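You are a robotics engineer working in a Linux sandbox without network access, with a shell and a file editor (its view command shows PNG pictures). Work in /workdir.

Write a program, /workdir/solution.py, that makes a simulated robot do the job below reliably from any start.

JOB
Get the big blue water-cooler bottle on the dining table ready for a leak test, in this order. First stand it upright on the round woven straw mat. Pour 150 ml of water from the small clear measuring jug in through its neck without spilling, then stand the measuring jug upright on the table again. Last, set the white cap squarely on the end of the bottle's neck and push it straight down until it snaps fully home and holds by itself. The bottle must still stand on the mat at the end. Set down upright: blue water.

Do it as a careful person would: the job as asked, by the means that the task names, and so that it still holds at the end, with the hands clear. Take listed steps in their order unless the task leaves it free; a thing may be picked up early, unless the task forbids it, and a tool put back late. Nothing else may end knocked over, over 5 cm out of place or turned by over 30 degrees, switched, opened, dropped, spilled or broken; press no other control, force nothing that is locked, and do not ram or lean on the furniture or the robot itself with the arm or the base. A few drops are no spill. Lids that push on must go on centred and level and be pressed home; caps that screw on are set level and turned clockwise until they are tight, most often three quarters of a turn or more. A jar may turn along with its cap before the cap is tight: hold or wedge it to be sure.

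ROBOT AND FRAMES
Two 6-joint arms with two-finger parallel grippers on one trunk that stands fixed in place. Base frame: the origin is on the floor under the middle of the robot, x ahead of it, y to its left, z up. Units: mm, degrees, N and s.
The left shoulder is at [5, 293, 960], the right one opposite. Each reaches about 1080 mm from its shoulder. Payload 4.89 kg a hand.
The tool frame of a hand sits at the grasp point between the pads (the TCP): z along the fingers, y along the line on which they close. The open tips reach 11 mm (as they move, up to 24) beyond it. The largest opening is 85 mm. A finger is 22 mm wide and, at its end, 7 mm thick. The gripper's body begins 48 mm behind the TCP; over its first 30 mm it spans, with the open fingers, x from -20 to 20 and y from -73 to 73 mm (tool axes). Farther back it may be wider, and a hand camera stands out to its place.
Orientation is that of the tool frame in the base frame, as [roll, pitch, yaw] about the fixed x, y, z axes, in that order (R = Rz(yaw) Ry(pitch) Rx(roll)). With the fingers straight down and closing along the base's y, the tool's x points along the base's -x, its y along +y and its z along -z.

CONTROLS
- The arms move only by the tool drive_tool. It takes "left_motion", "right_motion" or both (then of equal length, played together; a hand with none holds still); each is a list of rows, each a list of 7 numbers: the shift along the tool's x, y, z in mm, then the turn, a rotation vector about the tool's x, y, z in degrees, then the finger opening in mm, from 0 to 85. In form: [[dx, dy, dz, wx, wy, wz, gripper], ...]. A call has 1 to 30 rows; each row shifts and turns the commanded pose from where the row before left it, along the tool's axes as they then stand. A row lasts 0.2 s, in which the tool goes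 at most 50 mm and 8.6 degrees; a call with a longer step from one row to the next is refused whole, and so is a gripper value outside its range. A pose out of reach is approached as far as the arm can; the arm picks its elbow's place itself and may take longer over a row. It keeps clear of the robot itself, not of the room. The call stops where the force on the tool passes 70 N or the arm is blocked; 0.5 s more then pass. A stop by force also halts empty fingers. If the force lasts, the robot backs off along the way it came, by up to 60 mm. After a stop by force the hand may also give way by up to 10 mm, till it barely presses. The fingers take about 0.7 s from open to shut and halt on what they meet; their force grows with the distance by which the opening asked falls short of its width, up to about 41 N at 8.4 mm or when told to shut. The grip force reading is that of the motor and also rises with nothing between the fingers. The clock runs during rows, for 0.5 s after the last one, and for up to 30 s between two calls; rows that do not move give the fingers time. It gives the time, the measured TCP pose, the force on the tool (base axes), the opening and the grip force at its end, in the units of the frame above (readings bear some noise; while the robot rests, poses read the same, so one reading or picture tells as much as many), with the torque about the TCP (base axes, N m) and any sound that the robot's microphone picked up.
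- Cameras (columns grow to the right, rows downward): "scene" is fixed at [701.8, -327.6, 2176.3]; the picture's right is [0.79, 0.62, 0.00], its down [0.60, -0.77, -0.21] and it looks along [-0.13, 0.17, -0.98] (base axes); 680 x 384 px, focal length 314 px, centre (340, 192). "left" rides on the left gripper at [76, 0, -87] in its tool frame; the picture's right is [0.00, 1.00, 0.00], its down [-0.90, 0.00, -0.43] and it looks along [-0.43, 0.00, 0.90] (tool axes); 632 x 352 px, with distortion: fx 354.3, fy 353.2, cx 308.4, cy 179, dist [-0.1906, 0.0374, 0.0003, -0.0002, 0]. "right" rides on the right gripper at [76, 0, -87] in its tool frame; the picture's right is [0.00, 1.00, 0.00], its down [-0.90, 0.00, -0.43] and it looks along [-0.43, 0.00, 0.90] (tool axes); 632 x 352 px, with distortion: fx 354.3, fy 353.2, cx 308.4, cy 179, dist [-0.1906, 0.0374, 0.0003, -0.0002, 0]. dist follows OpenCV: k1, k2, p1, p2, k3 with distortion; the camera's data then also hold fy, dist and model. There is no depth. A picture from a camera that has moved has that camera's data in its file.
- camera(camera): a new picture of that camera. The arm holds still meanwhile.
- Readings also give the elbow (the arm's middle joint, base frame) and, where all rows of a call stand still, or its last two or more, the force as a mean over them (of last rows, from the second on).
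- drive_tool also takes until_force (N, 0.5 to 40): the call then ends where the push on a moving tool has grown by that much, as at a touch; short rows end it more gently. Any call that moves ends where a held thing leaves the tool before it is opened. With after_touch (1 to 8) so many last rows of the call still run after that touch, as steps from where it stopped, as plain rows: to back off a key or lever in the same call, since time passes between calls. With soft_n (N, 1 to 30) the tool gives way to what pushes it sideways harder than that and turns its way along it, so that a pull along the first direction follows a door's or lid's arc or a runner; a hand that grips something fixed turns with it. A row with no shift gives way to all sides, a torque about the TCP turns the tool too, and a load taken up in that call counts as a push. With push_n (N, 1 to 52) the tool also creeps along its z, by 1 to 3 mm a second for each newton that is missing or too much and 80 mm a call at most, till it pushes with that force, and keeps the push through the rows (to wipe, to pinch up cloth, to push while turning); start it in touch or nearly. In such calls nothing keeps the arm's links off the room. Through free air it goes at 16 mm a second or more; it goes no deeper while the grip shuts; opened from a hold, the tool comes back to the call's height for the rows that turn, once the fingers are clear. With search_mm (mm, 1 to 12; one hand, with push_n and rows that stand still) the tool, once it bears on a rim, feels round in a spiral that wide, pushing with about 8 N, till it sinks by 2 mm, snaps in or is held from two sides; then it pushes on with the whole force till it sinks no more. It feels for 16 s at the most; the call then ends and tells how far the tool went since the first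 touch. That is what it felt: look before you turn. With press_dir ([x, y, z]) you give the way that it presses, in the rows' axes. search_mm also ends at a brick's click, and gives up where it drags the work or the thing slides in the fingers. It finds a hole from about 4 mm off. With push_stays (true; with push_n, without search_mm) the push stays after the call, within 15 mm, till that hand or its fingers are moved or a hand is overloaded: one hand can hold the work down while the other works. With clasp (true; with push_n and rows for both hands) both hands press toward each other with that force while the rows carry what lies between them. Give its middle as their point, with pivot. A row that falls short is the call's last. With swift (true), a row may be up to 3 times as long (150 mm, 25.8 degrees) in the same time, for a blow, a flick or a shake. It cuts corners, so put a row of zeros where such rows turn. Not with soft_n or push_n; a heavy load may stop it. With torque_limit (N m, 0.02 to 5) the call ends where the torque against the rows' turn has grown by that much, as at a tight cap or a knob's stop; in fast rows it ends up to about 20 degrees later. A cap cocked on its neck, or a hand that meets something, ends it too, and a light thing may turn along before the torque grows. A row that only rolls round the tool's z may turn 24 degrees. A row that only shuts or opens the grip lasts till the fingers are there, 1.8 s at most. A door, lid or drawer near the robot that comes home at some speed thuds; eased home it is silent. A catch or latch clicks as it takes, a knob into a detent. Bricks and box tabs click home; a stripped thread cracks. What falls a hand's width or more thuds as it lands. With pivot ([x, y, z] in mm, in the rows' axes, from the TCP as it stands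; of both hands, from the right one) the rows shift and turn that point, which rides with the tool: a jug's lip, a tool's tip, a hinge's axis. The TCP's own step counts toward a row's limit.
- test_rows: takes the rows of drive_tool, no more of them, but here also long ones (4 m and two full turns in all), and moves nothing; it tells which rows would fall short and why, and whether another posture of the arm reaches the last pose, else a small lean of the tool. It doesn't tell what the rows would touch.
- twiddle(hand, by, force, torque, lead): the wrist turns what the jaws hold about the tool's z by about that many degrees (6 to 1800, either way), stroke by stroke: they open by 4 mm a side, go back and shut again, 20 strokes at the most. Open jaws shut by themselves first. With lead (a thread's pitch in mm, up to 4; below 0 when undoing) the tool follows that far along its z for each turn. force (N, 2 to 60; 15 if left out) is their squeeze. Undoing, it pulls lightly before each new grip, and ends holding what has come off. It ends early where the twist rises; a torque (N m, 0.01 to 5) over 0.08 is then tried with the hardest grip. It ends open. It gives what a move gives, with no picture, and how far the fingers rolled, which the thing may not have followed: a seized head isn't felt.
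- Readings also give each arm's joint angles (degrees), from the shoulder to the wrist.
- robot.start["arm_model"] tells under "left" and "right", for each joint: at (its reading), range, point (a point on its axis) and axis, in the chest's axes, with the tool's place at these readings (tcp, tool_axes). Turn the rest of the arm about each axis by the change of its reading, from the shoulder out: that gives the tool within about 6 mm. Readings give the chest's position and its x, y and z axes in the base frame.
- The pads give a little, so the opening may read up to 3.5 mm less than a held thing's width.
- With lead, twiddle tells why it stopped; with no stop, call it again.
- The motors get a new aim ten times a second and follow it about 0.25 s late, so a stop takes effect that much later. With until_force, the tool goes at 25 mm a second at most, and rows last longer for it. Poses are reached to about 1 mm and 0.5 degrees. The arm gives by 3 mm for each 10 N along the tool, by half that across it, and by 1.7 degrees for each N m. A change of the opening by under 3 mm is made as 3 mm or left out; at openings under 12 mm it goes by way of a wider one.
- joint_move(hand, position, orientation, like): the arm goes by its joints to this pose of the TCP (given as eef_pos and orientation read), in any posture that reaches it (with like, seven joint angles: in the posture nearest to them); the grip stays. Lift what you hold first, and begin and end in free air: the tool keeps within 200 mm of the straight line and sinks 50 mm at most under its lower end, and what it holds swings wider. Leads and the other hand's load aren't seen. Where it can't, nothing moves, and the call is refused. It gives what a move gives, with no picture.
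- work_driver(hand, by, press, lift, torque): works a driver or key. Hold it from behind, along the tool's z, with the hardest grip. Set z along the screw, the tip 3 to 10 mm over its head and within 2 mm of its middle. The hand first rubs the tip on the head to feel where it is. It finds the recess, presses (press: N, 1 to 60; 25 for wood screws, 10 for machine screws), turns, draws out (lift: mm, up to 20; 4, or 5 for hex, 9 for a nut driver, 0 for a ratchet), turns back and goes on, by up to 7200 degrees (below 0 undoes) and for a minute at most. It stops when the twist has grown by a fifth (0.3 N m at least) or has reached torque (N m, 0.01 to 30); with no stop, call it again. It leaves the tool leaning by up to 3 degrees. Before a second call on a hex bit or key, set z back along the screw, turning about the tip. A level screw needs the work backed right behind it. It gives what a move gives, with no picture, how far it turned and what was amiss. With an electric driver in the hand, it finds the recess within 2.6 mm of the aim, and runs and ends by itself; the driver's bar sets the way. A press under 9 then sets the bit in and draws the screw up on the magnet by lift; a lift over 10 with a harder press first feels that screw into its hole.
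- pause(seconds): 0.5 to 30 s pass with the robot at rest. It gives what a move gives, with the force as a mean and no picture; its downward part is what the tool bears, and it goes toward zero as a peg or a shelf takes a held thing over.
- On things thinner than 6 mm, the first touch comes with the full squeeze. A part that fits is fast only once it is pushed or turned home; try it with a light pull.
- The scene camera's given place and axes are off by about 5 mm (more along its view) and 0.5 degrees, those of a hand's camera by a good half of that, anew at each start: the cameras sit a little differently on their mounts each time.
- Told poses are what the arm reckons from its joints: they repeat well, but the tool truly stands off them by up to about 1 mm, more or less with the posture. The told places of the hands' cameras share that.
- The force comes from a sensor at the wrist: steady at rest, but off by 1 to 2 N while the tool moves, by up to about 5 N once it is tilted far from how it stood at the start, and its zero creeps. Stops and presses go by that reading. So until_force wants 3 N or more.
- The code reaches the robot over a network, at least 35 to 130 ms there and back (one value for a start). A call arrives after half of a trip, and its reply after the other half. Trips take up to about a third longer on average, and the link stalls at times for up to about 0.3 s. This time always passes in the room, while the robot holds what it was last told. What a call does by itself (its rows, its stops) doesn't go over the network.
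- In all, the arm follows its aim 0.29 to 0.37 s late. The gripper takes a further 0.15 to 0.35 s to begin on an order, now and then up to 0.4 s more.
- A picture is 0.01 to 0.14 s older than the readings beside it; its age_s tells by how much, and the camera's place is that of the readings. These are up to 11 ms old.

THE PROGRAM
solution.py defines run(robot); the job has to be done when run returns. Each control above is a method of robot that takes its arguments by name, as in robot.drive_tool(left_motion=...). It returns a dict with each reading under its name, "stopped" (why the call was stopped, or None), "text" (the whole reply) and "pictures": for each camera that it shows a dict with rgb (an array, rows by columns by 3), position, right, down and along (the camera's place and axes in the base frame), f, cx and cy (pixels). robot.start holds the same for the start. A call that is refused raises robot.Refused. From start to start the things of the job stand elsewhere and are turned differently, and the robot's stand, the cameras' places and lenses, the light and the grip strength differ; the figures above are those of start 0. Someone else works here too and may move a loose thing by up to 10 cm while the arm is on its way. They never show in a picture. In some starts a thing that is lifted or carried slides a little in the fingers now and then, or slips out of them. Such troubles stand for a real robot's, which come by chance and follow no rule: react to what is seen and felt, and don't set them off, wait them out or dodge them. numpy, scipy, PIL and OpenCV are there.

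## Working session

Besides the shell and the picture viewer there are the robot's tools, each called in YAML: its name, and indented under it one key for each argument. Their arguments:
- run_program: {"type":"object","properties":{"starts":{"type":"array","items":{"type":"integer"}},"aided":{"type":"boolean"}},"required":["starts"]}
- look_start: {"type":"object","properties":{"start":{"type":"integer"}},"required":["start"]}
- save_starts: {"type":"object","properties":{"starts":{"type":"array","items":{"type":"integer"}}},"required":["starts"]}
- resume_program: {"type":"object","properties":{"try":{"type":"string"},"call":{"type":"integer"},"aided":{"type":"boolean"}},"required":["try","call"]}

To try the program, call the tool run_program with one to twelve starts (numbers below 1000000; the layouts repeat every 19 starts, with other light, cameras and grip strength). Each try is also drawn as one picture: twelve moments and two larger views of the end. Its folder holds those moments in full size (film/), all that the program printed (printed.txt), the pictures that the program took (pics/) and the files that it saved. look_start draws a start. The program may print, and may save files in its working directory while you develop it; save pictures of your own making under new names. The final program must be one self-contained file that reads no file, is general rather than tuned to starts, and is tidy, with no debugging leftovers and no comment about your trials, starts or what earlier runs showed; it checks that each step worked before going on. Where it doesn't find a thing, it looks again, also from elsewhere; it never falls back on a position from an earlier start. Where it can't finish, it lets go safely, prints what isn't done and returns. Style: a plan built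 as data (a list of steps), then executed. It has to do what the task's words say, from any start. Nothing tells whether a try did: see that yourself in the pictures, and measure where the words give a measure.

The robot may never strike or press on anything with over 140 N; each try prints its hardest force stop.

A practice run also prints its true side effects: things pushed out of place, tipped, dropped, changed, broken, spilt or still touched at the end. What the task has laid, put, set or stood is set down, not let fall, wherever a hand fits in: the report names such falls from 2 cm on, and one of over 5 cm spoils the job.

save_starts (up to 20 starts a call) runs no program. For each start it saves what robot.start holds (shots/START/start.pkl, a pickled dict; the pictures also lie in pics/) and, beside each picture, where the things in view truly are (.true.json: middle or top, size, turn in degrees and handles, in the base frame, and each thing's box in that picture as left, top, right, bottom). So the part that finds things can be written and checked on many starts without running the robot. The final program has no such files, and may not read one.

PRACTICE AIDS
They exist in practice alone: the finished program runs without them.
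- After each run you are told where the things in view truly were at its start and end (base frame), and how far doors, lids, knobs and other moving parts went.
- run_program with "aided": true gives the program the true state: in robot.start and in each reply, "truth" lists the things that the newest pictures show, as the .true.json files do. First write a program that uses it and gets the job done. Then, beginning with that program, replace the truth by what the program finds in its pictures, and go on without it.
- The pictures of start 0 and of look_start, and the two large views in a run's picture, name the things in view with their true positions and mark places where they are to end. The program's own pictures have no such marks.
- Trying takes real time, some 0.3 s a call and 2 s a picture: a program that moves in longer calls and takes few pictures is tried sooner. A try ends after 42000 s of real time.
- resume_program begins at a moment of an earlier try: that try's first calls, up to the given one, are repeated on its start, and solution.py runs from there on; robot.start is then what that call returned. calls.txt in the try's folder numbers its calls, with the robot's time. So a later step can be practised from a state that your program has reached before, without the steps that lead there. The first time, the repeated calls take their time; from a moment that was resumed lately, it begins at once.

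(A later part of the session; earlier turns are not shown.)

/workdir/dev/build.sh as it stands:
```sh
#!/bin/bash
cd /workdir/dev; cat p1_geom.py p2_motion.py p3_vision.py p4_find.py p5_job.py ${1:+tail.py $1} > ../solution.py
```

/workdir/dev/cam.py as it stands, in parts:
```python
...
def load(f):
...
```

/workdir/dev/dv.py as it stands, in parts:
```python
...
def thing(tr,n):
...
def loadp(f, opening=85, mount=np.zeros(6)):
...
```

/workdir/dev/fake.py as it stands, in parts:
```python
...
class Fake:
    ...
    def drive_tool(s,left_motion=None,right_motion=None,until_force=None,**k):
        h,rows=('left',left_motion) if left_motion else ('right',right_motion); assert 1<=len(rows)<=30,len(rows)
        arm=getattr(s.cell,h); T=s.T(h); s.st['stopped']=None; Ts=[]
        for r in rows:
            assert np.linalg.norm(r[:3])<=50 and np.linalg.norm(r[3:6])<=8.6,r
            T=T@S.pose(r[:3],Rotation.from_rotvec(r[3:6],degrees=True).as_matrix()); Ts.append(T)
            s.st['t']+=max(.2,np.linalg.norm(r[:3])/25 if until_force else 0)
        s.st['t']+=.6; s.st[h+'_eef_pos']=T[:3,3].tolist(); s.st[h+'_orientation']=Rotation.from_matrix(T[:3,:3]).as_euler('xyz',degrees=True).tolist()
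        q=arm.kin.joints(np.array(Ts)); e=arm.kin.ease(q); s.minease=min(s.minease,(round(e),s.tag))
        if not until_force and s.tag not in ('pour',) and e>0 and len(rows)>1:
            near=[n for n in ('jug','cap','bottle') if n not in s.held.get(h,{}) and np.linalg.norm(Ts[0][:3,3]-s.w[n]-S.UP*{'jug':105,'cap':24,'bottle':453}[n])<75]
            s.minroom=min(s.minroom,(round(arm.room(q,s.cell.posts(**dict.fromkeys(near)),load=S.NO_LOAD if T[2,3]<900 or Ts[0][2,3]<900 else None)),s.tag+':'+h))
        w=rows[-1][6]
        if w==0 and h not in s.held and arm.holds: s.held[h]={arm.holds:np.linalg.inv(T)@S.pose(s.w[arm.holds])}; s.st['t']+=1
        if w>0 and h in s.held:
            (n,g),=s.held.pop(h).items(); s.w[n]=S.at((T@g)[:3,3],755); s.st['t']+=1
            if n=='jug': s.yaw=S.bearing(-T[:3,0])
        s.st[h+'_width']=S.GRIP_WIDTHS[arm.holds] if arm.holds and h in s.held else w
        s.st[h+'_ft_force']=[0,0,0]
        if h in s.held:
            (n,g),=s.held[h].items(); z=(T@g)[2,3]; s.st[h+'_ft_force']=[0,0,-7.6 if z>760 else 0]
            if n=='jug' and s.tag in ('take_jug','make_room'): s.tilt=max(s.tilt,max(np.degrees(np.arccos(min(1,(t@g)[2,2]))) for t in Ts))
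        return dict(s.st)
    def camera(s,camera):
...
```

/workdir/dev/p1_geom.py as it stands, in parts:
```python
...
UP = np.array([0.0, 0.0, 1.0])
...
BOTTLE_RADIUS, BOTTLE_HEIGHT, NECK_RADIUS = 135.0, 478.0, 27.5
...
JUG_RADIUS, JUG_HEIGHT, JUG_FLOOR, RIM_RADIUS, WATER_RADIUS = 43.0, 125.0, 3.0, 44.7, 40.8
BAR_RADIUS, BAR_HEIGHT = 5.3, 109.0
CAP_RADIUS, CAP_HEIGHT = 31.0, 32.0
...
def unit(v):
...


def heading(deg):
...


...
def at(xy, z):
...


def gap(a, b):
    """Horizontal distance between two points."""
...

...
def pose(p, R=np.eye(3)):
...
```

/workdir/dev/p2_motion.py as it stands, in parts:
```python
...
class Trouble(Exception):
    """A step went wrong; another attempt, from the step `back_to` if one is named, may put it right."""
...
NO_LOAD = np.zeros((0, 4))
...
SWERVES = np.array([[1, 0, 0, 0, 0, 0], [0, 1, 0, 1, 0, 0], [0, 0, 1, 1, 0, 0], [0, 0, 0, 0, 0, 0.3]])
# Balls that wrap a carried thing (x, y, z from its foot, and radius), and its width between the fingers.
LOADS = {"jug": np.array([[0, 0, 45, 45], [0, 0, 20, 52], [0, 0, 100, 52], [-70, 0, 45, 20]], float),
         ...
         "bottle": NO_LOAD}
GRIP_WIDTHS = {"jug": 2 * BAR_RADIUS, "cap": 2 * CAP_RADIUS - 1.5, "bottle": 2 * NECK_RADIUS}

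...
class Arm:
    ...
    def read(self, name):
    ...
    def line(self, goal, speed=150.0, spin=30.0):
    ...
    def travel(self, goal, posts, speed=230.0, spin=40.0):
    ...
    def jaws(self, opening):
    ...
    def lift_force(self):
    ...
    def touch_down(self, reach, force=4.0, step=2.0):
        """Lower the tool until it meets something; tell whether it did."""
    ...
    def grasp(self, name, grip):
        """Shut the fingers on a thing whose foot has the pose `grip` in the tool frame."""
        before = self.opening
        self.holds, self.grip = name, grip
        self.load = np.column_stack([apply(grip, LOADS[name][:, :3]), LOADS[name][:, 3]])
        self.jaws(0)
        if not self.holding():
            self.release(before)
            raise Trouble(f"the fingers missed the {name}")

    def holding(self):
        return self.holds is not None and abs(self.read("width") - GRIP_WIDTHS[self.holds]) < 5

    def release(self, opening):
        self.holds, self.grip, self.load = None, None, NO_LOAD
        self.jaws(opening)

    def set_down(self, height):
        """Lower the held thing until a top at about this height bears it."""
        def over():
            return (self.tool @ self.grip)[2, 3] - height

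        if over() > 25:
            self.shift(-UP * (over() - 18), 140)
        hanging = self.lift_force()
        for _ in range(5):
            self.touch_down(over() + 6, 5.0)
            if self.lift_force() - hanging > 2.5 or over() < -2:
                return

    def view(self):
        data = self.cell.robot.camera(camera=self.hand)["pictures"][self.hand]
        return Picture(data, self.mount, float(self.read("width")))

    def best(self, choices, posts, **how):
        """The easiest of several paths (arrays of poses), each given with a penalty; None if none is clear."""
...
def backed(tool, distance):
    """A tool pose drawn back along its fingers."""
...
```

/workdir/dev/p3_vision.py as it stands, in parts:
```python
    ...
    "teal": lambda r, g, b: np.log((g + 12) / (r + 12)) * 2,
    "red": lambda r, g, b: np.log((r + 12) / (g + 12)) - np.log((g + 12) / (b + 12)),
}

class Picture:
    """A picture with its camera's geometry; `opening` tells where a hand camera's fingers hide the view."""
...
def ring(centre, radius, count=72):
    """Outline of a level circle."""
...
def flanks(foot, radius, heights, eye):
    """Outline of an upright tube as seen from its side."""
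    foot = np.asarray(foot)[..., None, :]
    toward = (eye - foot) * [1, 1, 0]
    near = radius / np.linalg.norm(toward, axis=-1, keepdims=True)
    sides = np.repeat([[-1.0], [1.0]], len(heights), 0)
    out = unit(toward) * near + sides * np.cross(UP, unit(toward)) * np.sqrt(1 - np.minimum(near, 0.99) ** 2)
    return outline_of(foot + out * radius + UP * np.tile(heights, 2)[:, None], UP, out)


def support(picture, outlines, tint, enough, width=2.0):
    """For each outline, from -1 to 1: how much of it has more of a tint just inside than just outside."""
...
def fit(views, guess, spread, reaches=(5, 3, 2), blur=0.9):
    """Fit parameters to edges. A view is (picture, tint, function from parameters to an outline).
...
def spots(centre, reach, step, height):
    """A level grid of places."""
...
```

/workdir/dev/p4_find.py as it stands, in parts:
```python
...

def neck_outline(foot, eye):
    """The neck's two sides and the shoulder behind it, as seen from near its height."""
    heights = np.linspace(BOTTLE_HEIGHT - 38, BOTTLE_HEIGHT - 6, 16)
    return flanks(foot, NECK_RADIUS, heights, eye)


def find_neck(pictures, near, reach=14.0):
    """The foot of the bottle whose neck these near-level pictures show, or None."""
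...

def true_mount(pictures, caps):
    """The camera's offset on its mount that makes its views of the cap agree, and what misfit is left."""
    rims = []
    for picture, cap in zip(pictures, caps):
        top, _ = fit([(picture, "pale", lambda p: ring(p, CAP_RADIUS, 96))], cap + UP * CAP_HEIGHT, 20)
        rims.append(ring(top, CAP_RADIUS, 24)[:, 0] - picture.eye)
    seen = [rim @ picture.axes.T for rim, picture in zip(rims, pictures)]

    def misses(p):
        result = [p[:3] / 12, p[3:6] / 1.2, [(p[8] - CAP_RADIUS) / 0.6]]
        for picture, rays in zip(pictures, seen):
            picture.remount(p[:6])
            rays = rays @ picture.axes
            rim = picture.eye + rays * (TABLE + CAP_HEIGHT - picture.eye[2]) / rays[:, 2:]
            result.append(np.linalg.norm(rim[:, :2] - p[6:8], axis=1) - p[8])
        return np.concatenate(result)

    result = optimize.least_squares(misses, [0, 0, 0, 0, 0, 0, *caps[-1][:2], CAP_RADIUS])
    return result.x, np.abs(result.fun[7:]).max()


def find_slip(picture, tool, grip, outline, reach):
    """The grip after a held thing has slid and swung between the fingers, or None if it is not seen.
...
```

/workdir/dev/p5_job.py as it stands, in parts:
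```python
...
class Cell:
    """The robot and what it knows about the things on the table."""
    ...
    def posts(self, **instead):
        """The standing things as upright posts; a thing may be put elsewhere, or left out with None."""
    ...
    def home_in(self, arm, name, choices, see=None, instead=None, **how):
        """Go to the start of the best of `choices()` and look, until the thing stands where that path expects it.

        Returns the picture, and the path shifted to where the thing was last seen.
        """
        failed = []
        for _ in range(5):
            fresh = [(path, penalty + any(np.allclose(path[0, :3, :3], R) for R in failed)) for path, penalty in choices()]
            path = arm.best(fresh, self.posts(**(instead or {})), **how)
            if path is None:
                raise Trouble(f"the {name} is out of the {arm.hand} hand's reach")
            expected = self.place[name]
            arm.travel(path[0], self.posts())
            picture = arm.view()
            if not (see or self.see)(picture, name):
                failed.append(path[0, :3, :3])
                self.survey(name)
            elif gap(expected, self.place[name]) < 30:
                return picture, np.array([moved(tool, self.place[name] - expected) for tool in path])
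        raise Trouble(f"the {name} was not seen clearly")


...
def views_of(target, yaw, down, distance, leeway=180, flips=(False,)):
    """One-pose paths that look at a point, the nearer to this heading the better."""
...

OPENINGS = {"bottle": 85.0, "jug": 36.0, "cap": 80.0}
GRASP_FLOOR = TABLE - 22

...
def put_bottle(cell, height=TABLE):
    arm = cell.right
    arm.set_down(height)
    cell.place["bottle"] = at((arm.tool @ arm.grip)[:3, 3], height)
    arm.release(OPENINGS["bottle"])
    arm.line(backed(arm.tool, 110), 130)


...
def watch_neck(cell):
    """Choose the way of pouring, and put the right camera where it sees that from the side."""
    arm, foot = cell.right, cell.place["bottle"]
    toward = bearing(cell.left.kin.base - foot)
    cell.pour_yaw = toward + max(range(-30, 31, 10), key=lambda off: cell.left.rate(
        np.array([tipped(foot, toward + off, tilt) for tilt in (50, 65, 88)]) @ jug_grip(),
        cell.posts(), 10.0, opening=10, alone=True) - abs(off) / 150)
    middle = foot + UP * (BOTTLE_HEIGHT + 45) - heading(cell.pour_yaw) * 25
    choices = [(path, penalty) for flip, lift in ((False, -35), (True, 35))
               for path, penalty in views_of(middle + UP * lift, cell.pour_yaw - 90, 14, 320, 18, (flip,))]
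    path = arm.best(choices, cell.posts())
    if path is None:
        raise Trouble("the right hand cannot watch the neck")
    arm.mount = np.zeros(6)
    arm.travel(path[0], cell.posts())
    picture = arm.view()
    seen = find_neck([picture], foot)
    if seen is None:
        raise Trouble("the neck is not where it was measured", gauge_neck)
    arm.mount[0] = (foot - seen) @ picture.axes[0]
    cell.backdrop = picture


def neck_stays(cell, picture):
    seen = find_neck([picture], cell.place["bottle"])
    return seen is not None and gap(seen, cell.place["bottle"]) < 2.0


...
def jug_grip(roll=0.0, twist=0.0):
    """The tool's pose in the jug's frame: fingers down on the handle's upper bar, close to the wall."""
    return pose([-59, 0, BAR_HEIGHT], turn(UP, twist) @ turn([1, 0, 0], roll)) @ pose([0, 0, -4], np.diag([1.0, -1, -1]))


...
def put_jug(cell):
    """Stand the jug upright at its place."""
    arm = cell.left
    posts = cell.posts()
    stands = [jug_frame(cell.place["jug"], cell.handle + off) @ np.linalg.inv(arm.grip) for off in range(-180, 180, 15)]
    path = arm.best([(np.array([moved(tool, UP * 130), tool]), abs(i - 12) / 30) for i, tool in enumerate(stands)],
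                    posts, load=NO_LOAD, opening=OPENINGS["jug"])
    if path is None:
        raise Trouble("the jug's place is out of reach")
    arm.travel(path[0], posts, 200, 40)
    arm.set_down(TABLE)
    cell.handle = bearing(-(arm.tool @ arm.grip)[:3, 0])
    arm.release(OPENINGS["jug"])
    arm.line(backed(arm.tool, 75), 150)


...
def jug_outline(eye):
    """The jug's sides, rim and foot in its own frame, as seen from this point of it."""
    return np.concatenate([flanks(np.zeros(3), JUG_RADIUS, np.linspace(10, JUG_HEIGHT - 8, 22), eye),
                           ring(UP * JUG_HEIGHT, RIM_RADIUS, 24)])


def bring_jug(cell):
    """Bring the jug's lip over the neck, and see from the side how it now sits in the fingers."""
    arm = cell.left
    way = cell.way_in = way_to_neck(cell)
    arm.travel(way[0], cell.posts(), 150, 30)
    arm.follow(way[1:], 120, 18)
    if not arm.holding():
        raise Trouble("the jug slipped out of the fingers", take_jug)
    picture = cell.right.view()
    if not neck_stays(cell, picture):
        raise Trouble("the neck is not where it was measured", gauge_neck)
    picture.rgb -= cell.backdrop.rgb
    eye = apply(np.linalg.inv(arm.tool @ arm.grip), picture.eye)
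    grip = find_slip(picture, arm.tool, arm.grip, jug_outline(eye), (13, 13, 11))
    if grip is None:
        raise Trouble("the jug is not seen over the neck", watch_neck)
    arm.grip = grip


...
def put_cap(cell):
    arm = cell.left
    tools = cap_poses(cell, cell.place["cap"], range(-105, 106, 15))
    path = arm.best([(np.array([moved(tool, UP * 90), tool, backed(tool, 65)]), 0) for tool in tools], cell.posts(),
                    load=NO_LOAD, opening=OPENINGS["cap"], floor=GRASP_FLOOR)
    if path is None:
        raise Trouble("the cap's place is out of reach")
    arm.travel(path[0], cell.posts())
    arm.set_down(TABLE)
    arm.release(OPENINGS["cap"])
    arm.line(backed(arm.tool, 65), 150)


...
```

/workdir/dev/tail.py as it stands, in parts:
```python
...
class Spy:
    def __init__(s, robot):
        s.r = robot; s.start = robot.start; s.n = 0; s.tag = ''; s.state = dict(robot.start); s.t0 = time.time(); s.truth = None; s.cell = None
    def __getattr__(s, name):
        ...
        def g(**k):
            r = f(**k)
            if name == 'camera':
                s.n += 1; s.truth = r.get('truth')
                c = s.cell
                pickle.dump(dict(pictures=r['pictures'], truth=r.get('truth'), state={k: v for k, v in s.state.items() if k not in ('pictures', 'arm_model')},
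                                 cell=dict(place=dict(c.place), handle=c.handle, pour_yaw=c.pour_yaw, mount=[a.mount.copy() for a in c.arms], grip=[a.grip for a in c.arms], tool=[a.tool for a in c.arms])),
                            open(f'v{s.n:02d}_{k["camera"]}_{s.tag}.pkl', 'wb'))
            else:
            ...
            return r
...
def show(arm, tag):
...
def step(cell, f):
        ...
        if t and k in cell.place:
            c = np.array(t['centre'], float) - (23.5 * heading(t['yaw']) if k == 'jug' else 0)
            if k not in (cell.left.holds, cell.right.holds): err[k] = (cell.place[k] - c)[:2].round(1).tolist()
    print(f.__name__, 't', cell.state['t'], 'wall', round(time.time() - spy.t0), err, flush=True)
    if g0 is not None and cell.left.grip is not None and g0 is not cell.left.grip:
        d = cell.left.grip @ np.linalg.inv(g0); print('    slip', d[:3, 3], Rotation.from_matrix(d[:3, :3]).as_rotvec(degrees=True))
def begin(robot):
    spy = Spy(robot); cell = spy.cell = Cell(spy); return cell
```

View /tmp/m.png

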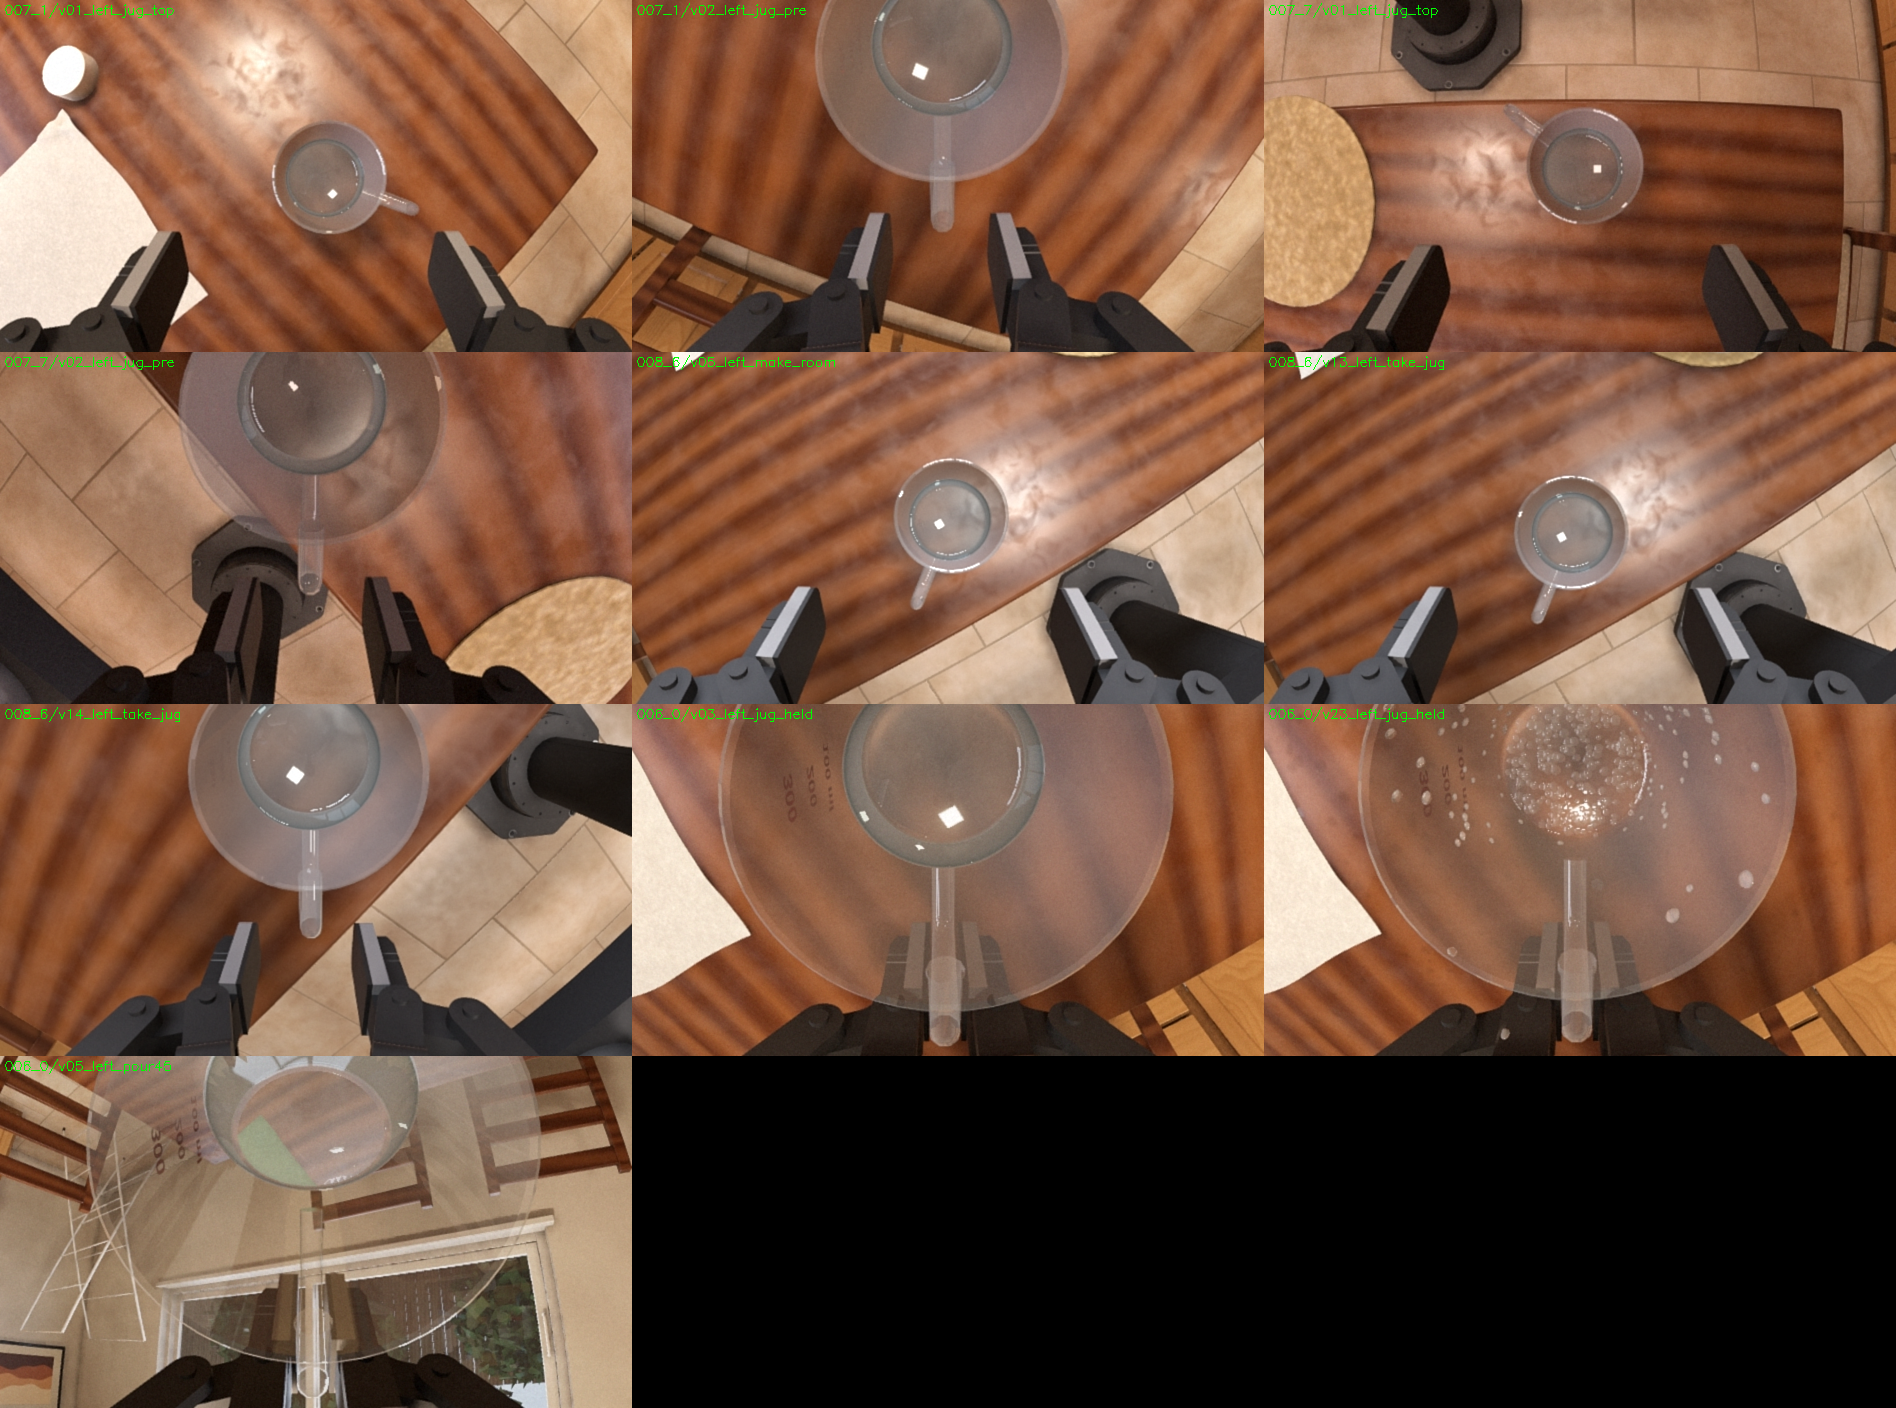

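```bash
cd /workdir; cat > /tmp/t4.py <<'E'
exec(open('/workdir/dev/dv.py').read())
import os
fs=sorted(glob.glob('runs/007_start*/v0[12]_left*.pkl'))+sorted(glob.glob('runs/008_start[06]/v05*')+glob.glob('runs/008_start[06]/v1[34]*'))+sorted(glob.glob('runs/006_start0/v0[123]*'))+sorted(glob.glob('runs/009_start0/v*'))
for f in fs:
    P=loadp(f,None); t=thing(P.truth,'measuring')
    if not t: continue
    foot=np.array(t['centre'])-21*heading(t['yaw']); foot[2]=t['foot_top_z'][0]
    places=np.concatenate([spots(foot,8,1,foot[2]+l) for l in range(30,65,2)])
    s=support(P,ring(places,WATER_RADIUS,48),'teal',0.25,3.0)
    w,s1=fit([(P,'teal',lambda p:ring(p,WATER_RADIUS,120))],places[s.argmax()],30,(8,4,2))
    out=[]
    for tint in ('blue',None):
        r,s2=fit([(P,tint,lambda p:ring(p,RIM_RADIUS,120))],at(w,foot[2]+125),30,(16,8,4,2) if P.eye[2]<1030 else (5,3,2))
        out.append(f'rim {r[2]-foot[2]:.1f} ({s2:.2f}) rel {125-r[2]+w[2]:.1f} dxy {(r-w)[:2]}')
    print(f[5:36].ljust(32),f'eye {P.eye[2]-foot[2]:.0f} lvl {w[2]-foot[2]:.1f} ({s1:.2f})',*out)
E
python3 /tmp/t4.py
```

```text
007_start1/v01_left_jug_top.pkl  eye 406 lvl 42.4 (1.00) rim 132.1 (0.84) rel 35.2 dxy [ 0.21 -0.34] rim 127.3 (0.76) rel 40.0 dxy [-0.08  0.41]
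007_start1/v02_left_jug_pre.pkl  eye 253 lvl 42.2 (1.00) rim 128.1 (0.96) rel 39.1 dxy [ 0.08 -0.31] rim 127.9 (0.96) rel 39.3 dxy [ 0.11 -0.43]
007_start10/v01_left_jug_top.pk  eye 406 lvl 40.2 (1.00) rim 125.6 (0.86) rel 39.6 dxy [0.33 0.44] rim 116.8 (0.79) rel 48.4 dxy [-0.39  1.85]
007_start10/v02_left_jug_pre.pk  eye 253 lvl 40.5 (1.00) rim 122.5 (0.80) rel 43.0 dxy [-0.1  0.2] rim 117.9 (0.90) rel 47.6 dxy [1.37 1.27]
007_start13/v01_left_jug_top.pk  eye 406 lvl 38.9 (1.00) rim 128.9 (0.78) rel 35.0 dxy [ 0.16 -0.2 ] rim 120.9 (0.81) rel 43.0 dxy [-0.51  1.06]
007_start16/v01_left_jug_top.pk  eye 406 lvl 43.3 (1.00) rim 128.8 (0.73) rel 39.4 dxy [ 0.21 -0.08] rim 120.4 (0.77) rel 47.9 dxy [-0.56  1.31]
007_start16/v02_left_jug_pre.pk  eye 253 lvl 44.1 (1.00) rim 125.6 (0.95) rel 43.5 dxy [-0.22  0.1 ] rim 125.2 (0.92) rel 43.9 dxy [-0.14  0.05]
007_start18/v01_left_jug_top.pk  eye 407 lvl 41.9 (1.00) rim 129.9 (0.80) rel 37.0 dxy [0.89 0.23] rim 121.4 (0.79) rel 45.5 dxy [0.1  1.54]
007_start18/v02_left_jug_pre.pk  eye 252 lvl 41.1 (1.00) rim 126.2 (0.84) rel 40.0 dxy [-0.23  0.34] rim 121.7 (0.73) rel 44.5 dxy [1.22 1.13]
007_start2/v01_left_jug_top.pkl  eye 406 lvl 38.5 (1.00) rim 126.6 (0.73) rel 37.0 dxy [-0.36 -0.59] rim 120.4 (0.74) rel 43.1 dxy [-0.65  0.37]
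007_start2/v02_left_jug_pre.pkl  eye 253 lvl 39.5 (1.00) rim 123.1 (0.87) rel 41.4 dxy [-0.59 -0.81] rim 122.6 (0.93) rel 41.9 dxy [-0.53 -0.83]
007_start3/v01_left_jug_top.pkl  eye 406 lvl 55.6 (1.00) rim 134.1 (0.85) rel 46.5 dxy [0.39 0.15] rim 125.7 (0.74) rel 54.9 dxy [-0.46  1.46]
007_start3/v02_left_jug_pre.pkl  eye 252 lvl 55.8 (0.99) rim 129.8 (0.90) rel 51.0 dxy [ 0.07 -0.08] rim 125.6 (0.69) rel 55.3 dxy [-1.36  0.21]
007_start4/v01_left_jug_top.pkl  eye 405 lvl 47.2 (1.00) rim 129.0 (0.74) rel 43.1 dxy [ 0.49 -0.05] rim 124.4 (0.72) rel 47.7 dxy [0.19 0.58]
007_start4/v02_left_jug_pre.pkl  eye 253 lvl 46.6 (0.99) rim 126.5 (0.80) rel 45.1 dxy [1.71 0.07] rim 121.0 (0.66) rel 50.6 dxy [-0.39  0.95]
007_start5/v01_left_jug_top.pkl  eye 405 lvl 42.0 (1.00) rim 131.7 (0.79) rel 35.3 dxy [ 0.43 -0.03] rim 127.8 (0.82) rel 39.2 dxy [0.25 0.42]
007_start5/v02_left_jug_pre.pkl  eye 253 lvl 41.9 (1.00) rim 128.3 (0.83) rel 38.6 dxy [-0.54  0.33] rim 124.3 (0.73) rel 42.6 dxy [0.72 1.52]
007_start6/v01_left_jug_top.pkl  eye 406 lvl 44.6 (1.00) rim 124.2 (0.82) rel 45.3 dxy [ 0.27 -0.74] rim 119.6 (0.79) rel 50.0 dxy [-0.   -0.05]
007_start6/v02_left_jug_pre.pkl  eye 253 lvl 45.7 (1.00) rim 121.6 (0.94) rel 49.0 dxy [ 0.76 -0.28] rim 121.2 (0.97) rel 49.4 dxy [ 0.79 -0.34]
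007_start7/v01_left_jug_top.pkl  eye 406 lvl 54.1 (1.00) rim 139.3 (0.81) rel 39.8 dxy [ 0.45 -0.46] rim 135.0 (0.81) rel 44.1 dxy [0.08 0.1 ]
007_start7/v02_left_jug_pre.pkl  eye 253 lvl 55.0 (0.98) rim 135.7 (0.89) rel 44.3 dxy [0.09 0.17] rim 132.2 (0.68) rel 47.8 dxy [-1.38  0.91]
007_start8/v01_left_jug_top.pkl  eye 406 lvl 45.9 (1.00) rim 129.7 (0.55) rel 41.2 dxy [ 0.67 -0.28] rim 125.5 (0.82) rel 45.5 dxy [0.51 0.42]
007_start8/v02_left_jug_pre.pkl  eye 252 lvl 44.7 (1.00) rim 123.4 (0.57) rel 46.3 dxy [-0.05  0.29] rim 123.9 (0.94) rel 45.8 dxy [-0.29  0.01]
008_start0/v05_left_make_room.p  eye 396 lvl 43.7 (1.00) rim 129.8 (0.71) rel 38.9 dxy [ 0.01 -0.12] rim 120.4 (0.84) rel 48.4 dxy [0.05 0.78]
008_start0/v13_left_take_jug.pk  eye 395 lvl 43.3 (1.00) rim 129.6 (0.73) rel 38.7 dxy [ 0.06 -0.36] rim 120.9 (0.79) rel 47.4 dxy [-0.15  1.03]
008_start0/v14_left_take_jug.pk  eye 252 lvl 44.2 (0.99) rim 127.0 (0.95) rel 42.1 dxy [-0.19  0.12] rim 126.7 (0.92) rel 42.5 dxy [-0.16  0.1 ]
008_start6/v05_left_make_room.p  eye 395 lvl 44.2 (1.00) rim 123.7 (0.81) rel 45.6 dxy [0.63 0.21] rim 114.2 (0.84) rel 55.0 dxy [0.68 1.18]
008_start6/v13_left_take_jug.pk  eye 397 lvl 43.7 (1.00) rim 123.6 (0.80) rel 45.1 dxy [0.68 0.02] rim 114.4 (0.82) rel 54.3 dxy [0.45 1.48]
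008_start6/v14_left_take_jug.pk  eye 252 lvl 46.0 (1.00) rim 122.0 (0.95) rel 49.0 dxy [ 0.74 -0.23] rim 121.6 (0.97) rel 49.4 dxy [ 0.77 -0.3 ]
006_start0/v01_left_jug_pre.pkl  eye 259 lvl 44.4 (1.00) rim 127.4 (0.95) rel 42.0 dxy [-0.23  0.04] rim 127.0 (0.90) rel 42.4 dxy [-0.22  0.02]
006_start0/v02_left_jug_at.pkl   eye 190 lvl 45.6 (0.99) rim 126.9 (0.94) rel 43.7 dxy [-0.26  0.09] rim 126.9 (0.96) rel 43.8 dxy [-0.27  0.08]
006_start0/v03_left_jug_held.pk  eye 190 lvl 45.9 (0.99) rim 127.2 (0.95) rel 43.7 dxy [-0.41 -0.19] rim 127.1 (0.98) rel 43.8 dxy [-0.42 -0.18]
009_start0/v01_left_.pkl         eye 193 lvl 45.8 (1.00) rim 127.1 (0.92) rel 43.7 dxy [-0.16  0.17] rim 127.0 (0.99) rel 43.8 dxy [-0.18  0.15]
009_start0/v02_left_.pkl         eye 193 lvl 45.9 (0.99) rim 127.2 (0.94) rel 43.7 dxy [-0.4   0.06] rim 127.2 (0.99) rel 43.8 dxy [-0.41  0.03]
009_start0/v03_left_.pkl         eye 193 lvl 46.2 (1.00) rim 127.4 (0.94) rel 43.7 dxy [-0.4   0.01] rim 127.4 (0.99) rel 43.8 dxy [-0.41 -0.01]
009_start0/v04_left_.pkl         eye 234 lvl 47.6 (0.90) rim 128.6 (0.95) rel 44.0 dxy [-3.03 -3.16] rim 128.4 (0.98) rel 44.2 dxy [-3.01 -3.18]
009_start0/v05_left_.pkl         eye 243 lvl 43.5 (0.95) rim 127.3 (0.95) rel 41.1 dxy [0.66 0.65] rim 127.0 (0.94) rel 41.4 dxy [0.67 0.62]
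```

```bash
cd /workdir/dev; python3 - <<'E'
import re
def sub(f,a,b,n=1):
    s=open(f).read(); assert s.count(a)>=1,(f,a); open(f,'w').write(s.replace(a,b) if n==0 else s.replace(a,b,n))
# --- motion
sub('p2_motion.py','''# Balls that wrap a carried thing (x, y, z from its foot, and radius), and its width between the fingers.''','''# Balls that wrap a carried thing: x, y, z from its foot, and radius.''')
sub('p2_motion.py','''GRIP_WIDTHS = {"jug": 2 * BAR_RADIUS, "cap": 2 * CAP_RADIUS - 1.5, "bottle": 2 * NECK_RADIUS}''',
'''# For each thing: the opening that goes round it, the opening asked for to hold it, and the width then read.
# The thin cap is held lightly, so that it stays round.
OPENINGS = {"bottle": 85.0, "jug": 36.0, "cap": 80.0}
SQUEEZES = {"bottle": 0.0, "jug": 0.0, "cap": 55.0}
WIDTHS = {"bottle": 2 * NECK_RADIUS, "jug": 2 * BAR_RADIUS, "cap": 57.0}''')
sub('p2_motion.py','''        before = self.opening
        self.holds, self.grip = name, grip''','''        self.holds, self.grip = name, grip''')
sub('p2_motion.py','''        self.jaws(0)
        if not self.holding():
            self.release(before)
            raise Trouble(f"the fingers missed the {name}")''','''        self.jaws(SQUEEZES[name])
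        if not self.holding():
            raise Trouble(f"the fingers missed the {name}")''')
sub('p2_motion.py','''        return self.holds is not None and abs(self.read("width") - GRIP_WIDTHS[self.holds]) < 5

    def release(self, opening):
        self.holds, self.grip, self.load = None, None, NO_LOAD
        self.jaws(opening)
''','''        return self.holds is not None and abs(self.read("width") - WIDTHS[self.holds]) < 5 and self.read("grip_force") > 2

    def release(self, back):
        """Open the fingers, and draw them back by so far."""
        opening = OPENINGS[self.holds]
        self.holds, self.grip, self.load = None, None, NO_LOAD
        self.jaws(opening)
        self.line(backed(self.tool, back))
''')
sub('p2_motion.py','''        hanging = self.lift_force()
        for _ in range(5):
            self.touch_down(over() + 6, 5.0)
            if self.lift_force() - hanging > 2.5 or over() < -2:
                return
''','''        for _ in range(5):
            before = over()
            self.touch_down(before + 4, 5.0)
            if over() < 2.5 or before - over() < 1.5:
                return
''')
sub('p2_motion.py','''    def view(self):
        data = self.cell.robot.camera(camera=self.hand)["pictures"][self.hand]
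        return Picture(data, self.mount, float(self.read("width")))''','''    def view(self, masked=True):
        """A picture of the hand's camera; if masked, the part where the fingers may show is left out of fits."""
        data = self.cell.robot.camera(camera=self.hand)["pictures"][self.hand]
        return Picture(data, self.mount, float(self.read("width")) if masked else None)''')
sub('p3_vision.py','''    "red": lambda r, g, b: np.log((r + 12) / (g + 12)) - np.log((g + 12) / (b + 12)),\n''','')
sub('p3_vision.py','''    """Outline of an upright tube as seen from its side."""
    foot = np.asarray(foot)[..., None, :]
''','''    """Outline of an upright tube as seen from its side; the radius may differ with the height."""
    foot = np.asarray(foot)[..., None, :]
    radius = np.tile(np.broadcast_to(radius, len(heights)), 2)[:, None]
''')
# --- finding
sub('p4_find.py','''def neck_outline(foot, eye):
    """The neck's two sides and the shoulder behind it, as seen from near its height."""
    heights = np.linspace(BOTTLE_HEIGHT - 38, BOTTLE_HEIGHT - 6, 16)
    return flanks(foot, NECK_RADIUS, heights, eye)
''','''def neck_outline(foot, eye):
    """The neck's two sides, as seen from near its height."""
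    return flanks(foot, NECK_RADIUS + 0.5, np.linspace(BOTTLE_HEIGHT - 38, BOTTLE_HEIGHT - 6, 16), eye)
''')
sub('p4_find.py','''def true_mount(''','''def neck_offset(picture, foot):
    """By how much the neck shows to the right of its place, above it and thicker (mm), or None."""
    rim = ring(foot + UP * BOTTLE_HEIGHT, NECK_RADIUS, 48)
    far = (rim[:, 0] - foot) @ unit((foot - picture.eye) * [1, 1, 0]) > 10
    outline = np.concatenate([neck_outline(foot, picture.eye), rim[far]])
    outward = outline[:, 2:] - outline[:, :1]
    offset, share = fit([(picture, "blue", lambda p: outline + picture.axes[0] * p[0] + UP * p[1] + outward * p[2])],
                        [0, 0, 0], np.array([5, 5, 2]), (9, 4, 2))
    return offset if share > 0.7 else None


def true_mount(''')
# --- job
sub('p5_job.py','''OPENINGS = {"bottle": 85.0, "jug": 36.0, "cap": 80.0}\n''','')
sub('p5_job.py','''    arm.release(OPENINGS["bottle"])
    arm.line(backed(arm.tool, 110), 130)''','''    arm.release(110)''')
sub('p5_job.py','''    arm.release(OPENINGS["jug"])
    arm.line(backed(arm.tool, 75), 150)''','''    arm.release(75)''')
sub('p5_job.py','''    arm.release(OPENINGS["cap"])
    arm.line(backed(arm.tool, 65), 150)''','''    arm.release(65)''')
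sub('p5_job.py','''    seen = find_neck([picture], foot)
    if seen is None:
        raise Trouble("the neck is not where it was measured", gauge_neck)
    arm.mount[0] = (foot - seen) @ picture.axes[0]
    cell.backdrop = picture


def neck_stays(cell, picture):
    seen = find_neck([picture], cell.place["bottle"])
    return seen is not None and gap(seen, cell.place["bottle"]) < 2.0
''','''    offset = neck_offset(picture, foot)
    if offset is None or np.abs(offset / [8, 9, 1.5]).max() > 1:
        raise Trouble("the neck is not where it was measured", gauge_neck)
    arm.mount[:3] = -picture.axes @ (picture.axes[0] * offset[0] + UP * offset[1])
    cell.backdrop = picture


def side_view(cell):
    """The right camera's picture, which must show the neck where it was measured."""
    picture = cell.right.view()
    offset = neck_offset(picture, cell.place["bottle"])
    if offset is None or np.abs(offset[:2]).max() > 1.5:
        raise Trouble("the neck is not where it was measured", gauge_neck)
    return picture
''')
sub('p5_job.py','return pose([-59, 0, BAR_HEIGHT]','return pose([-57.5, 0, BAR_HEIGHT]')
sub('p5_job.py','''    return np.concatenate([flanks(np.zeros(3), JUG_RADIUS, np.linspace(10, JUG_HEIGHT - 8, 22), eye),
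                           ring(UP * JUG_HEIGHT, RIM_RADIUS, 24)])''','''    heights = np.linspace(14, JUG_HEIGHT - 10, 24)
    return np.concatenate([flanks(np.zeros(3), np.interp(heights, [0, JUG_HEIGHT], [39.5, 44.0]), heights, eye),
                           ring(UP * JUG_HEIGHT, 44.0, 24)])''')
sub('p5_job.py','''    arm.travel(way[0], cell.posts(), 150, 30)
''','''    arm.travel(way[0], cell.posts(), 150, 30)
    cell.backdrop = side_view(cell)
''')
sub('p5_job.py','''    picture = cell.right.view()
    if not neck_stays(cell, picture):
        raise Trouble("the neck is not where it was measured", gauge_neck)
    picture.rgb -= cell.backdrop.rgb
''','''    picture = side_view(cell)
    picture.rgb -= cell.backdrop.rgb * np.median((picture.rgb + 5) / (cell.backdrop.rgb + 5))
''')
sub('p5_job.py','''    picture = arm.view()
    picture.opening = None
    grip = find_slip(picture, arm.tool, arm.grip, ring(UP * CAP_HEIGHT, CAP_RADIUS, 60), (9, 9, 12))
    if grip is None:
        raise Trouble("the cap does not sit well in the fingers", take_cap)
    arm.grip = grip
    if not neck_stays(cell, cell.right.view()):
        raise Trouble("the neck is not where it was measured", gauge_neck)''','''    arm.view(False)
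    side_view(cell)''')
# --- harness
sub('tail.py',"s.truth = None; s.cell = None","s.truth = None; s.cell = None; s.k = 0")
sub('tail.py',"            r = f(**k)\n","            r = f(**k); s.k += 1\n")
sub('tail.py',"23.5 * heading","21 * heading")
sub('tail.py',"    print(f.__name__, 't', cell.state['t'],","    save(cell, f.__name__)\n    print(f.__name__, 'call', spy.k, 't', cell.state['t'],")
sub('tail.py','''def begin(robot):
    spy = Spy(robot); cell = spy.cell = Cell(spy); return cell''','''def save(cell, tag):
    d = {k: v for k, v in vars(cell).items() if k not in ('robot', 'state', 'arms', 'left', 'right', 'backdrop')}
    pickle.dump(dict(cell=d, backdrop=cell.backdrop and vars(cell.backdrop), k=cell.robot.k,
                     arms=[{k: getattr(a, k) for k in ('opening', 'mount', 'holds', 'grip', 'load')} for a in cell.arms]), open(f'st_{cell.robot.k:03d}_{tag}.pkl', 'wb'))
def begin(robot, path=None):
    spy = Spy(robot); cell = spy.cell = Cell(spy)
    if path:
        d = pickle.load(open(path, 'rb')); vars(cell).update(d['cell']); spy.k = d['k']
        if d['backdrop']: cell.backdrop = Picture.__new__(Picture); vars(cell.backdrop).update(d['backdrop'])
        for a, v in zip(cell.arms, d['arms']): vars(a).update(v)
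    return cell''')
sub('fake.py','S.GRIP_WIDTHS','S.WIDTHS')
E
cat > e9.py <<'E'
def jug_views(cell):
    L = cell.left
    for down, dist in ((62, 190), (40, 190), (22, 200)):
        path = L.best(views_of(cell.place['jug'] + UP * 65, cell.handle + 90, down, dist), cell.posts(), enough=15.0)
        if path is None: print('no view', down); continue
        L.travel(path[0], cell.posts()); L.view()
def held_view(cell): cell.left.view()
def run(robot):
    cell = begin(robot)
    for f in (find_things, true_camera, make_room, jug_views, place_bottle, gauge_neck, watch_neck, take_jug, held_view, bring_jug, return_jug, take_cap, bring_cap):
        step(cell, f)
        if f is true_camera: print('    mount', cell.left.mount * [1, 1, 1, 10, 10, 10])
        if f is watch_neck: print('    mount', cell.right.mount * [1, 1, 1, 10, 10, 10])
        if f is take_jug: print('    volume', cell.volume)
        if f is take_cap: show(cell.left, 'cap')
        if f is bring_jug: print('    jug', (cell.left.tool @ cell.left.grip @ [-21, 0, 62.5, 1])[:3], thing(cell.robot.truth, 'measuring'))
E
./build.sh e9.py; cd ..; python3 -c "import solution"
```

```text
(no output)
```

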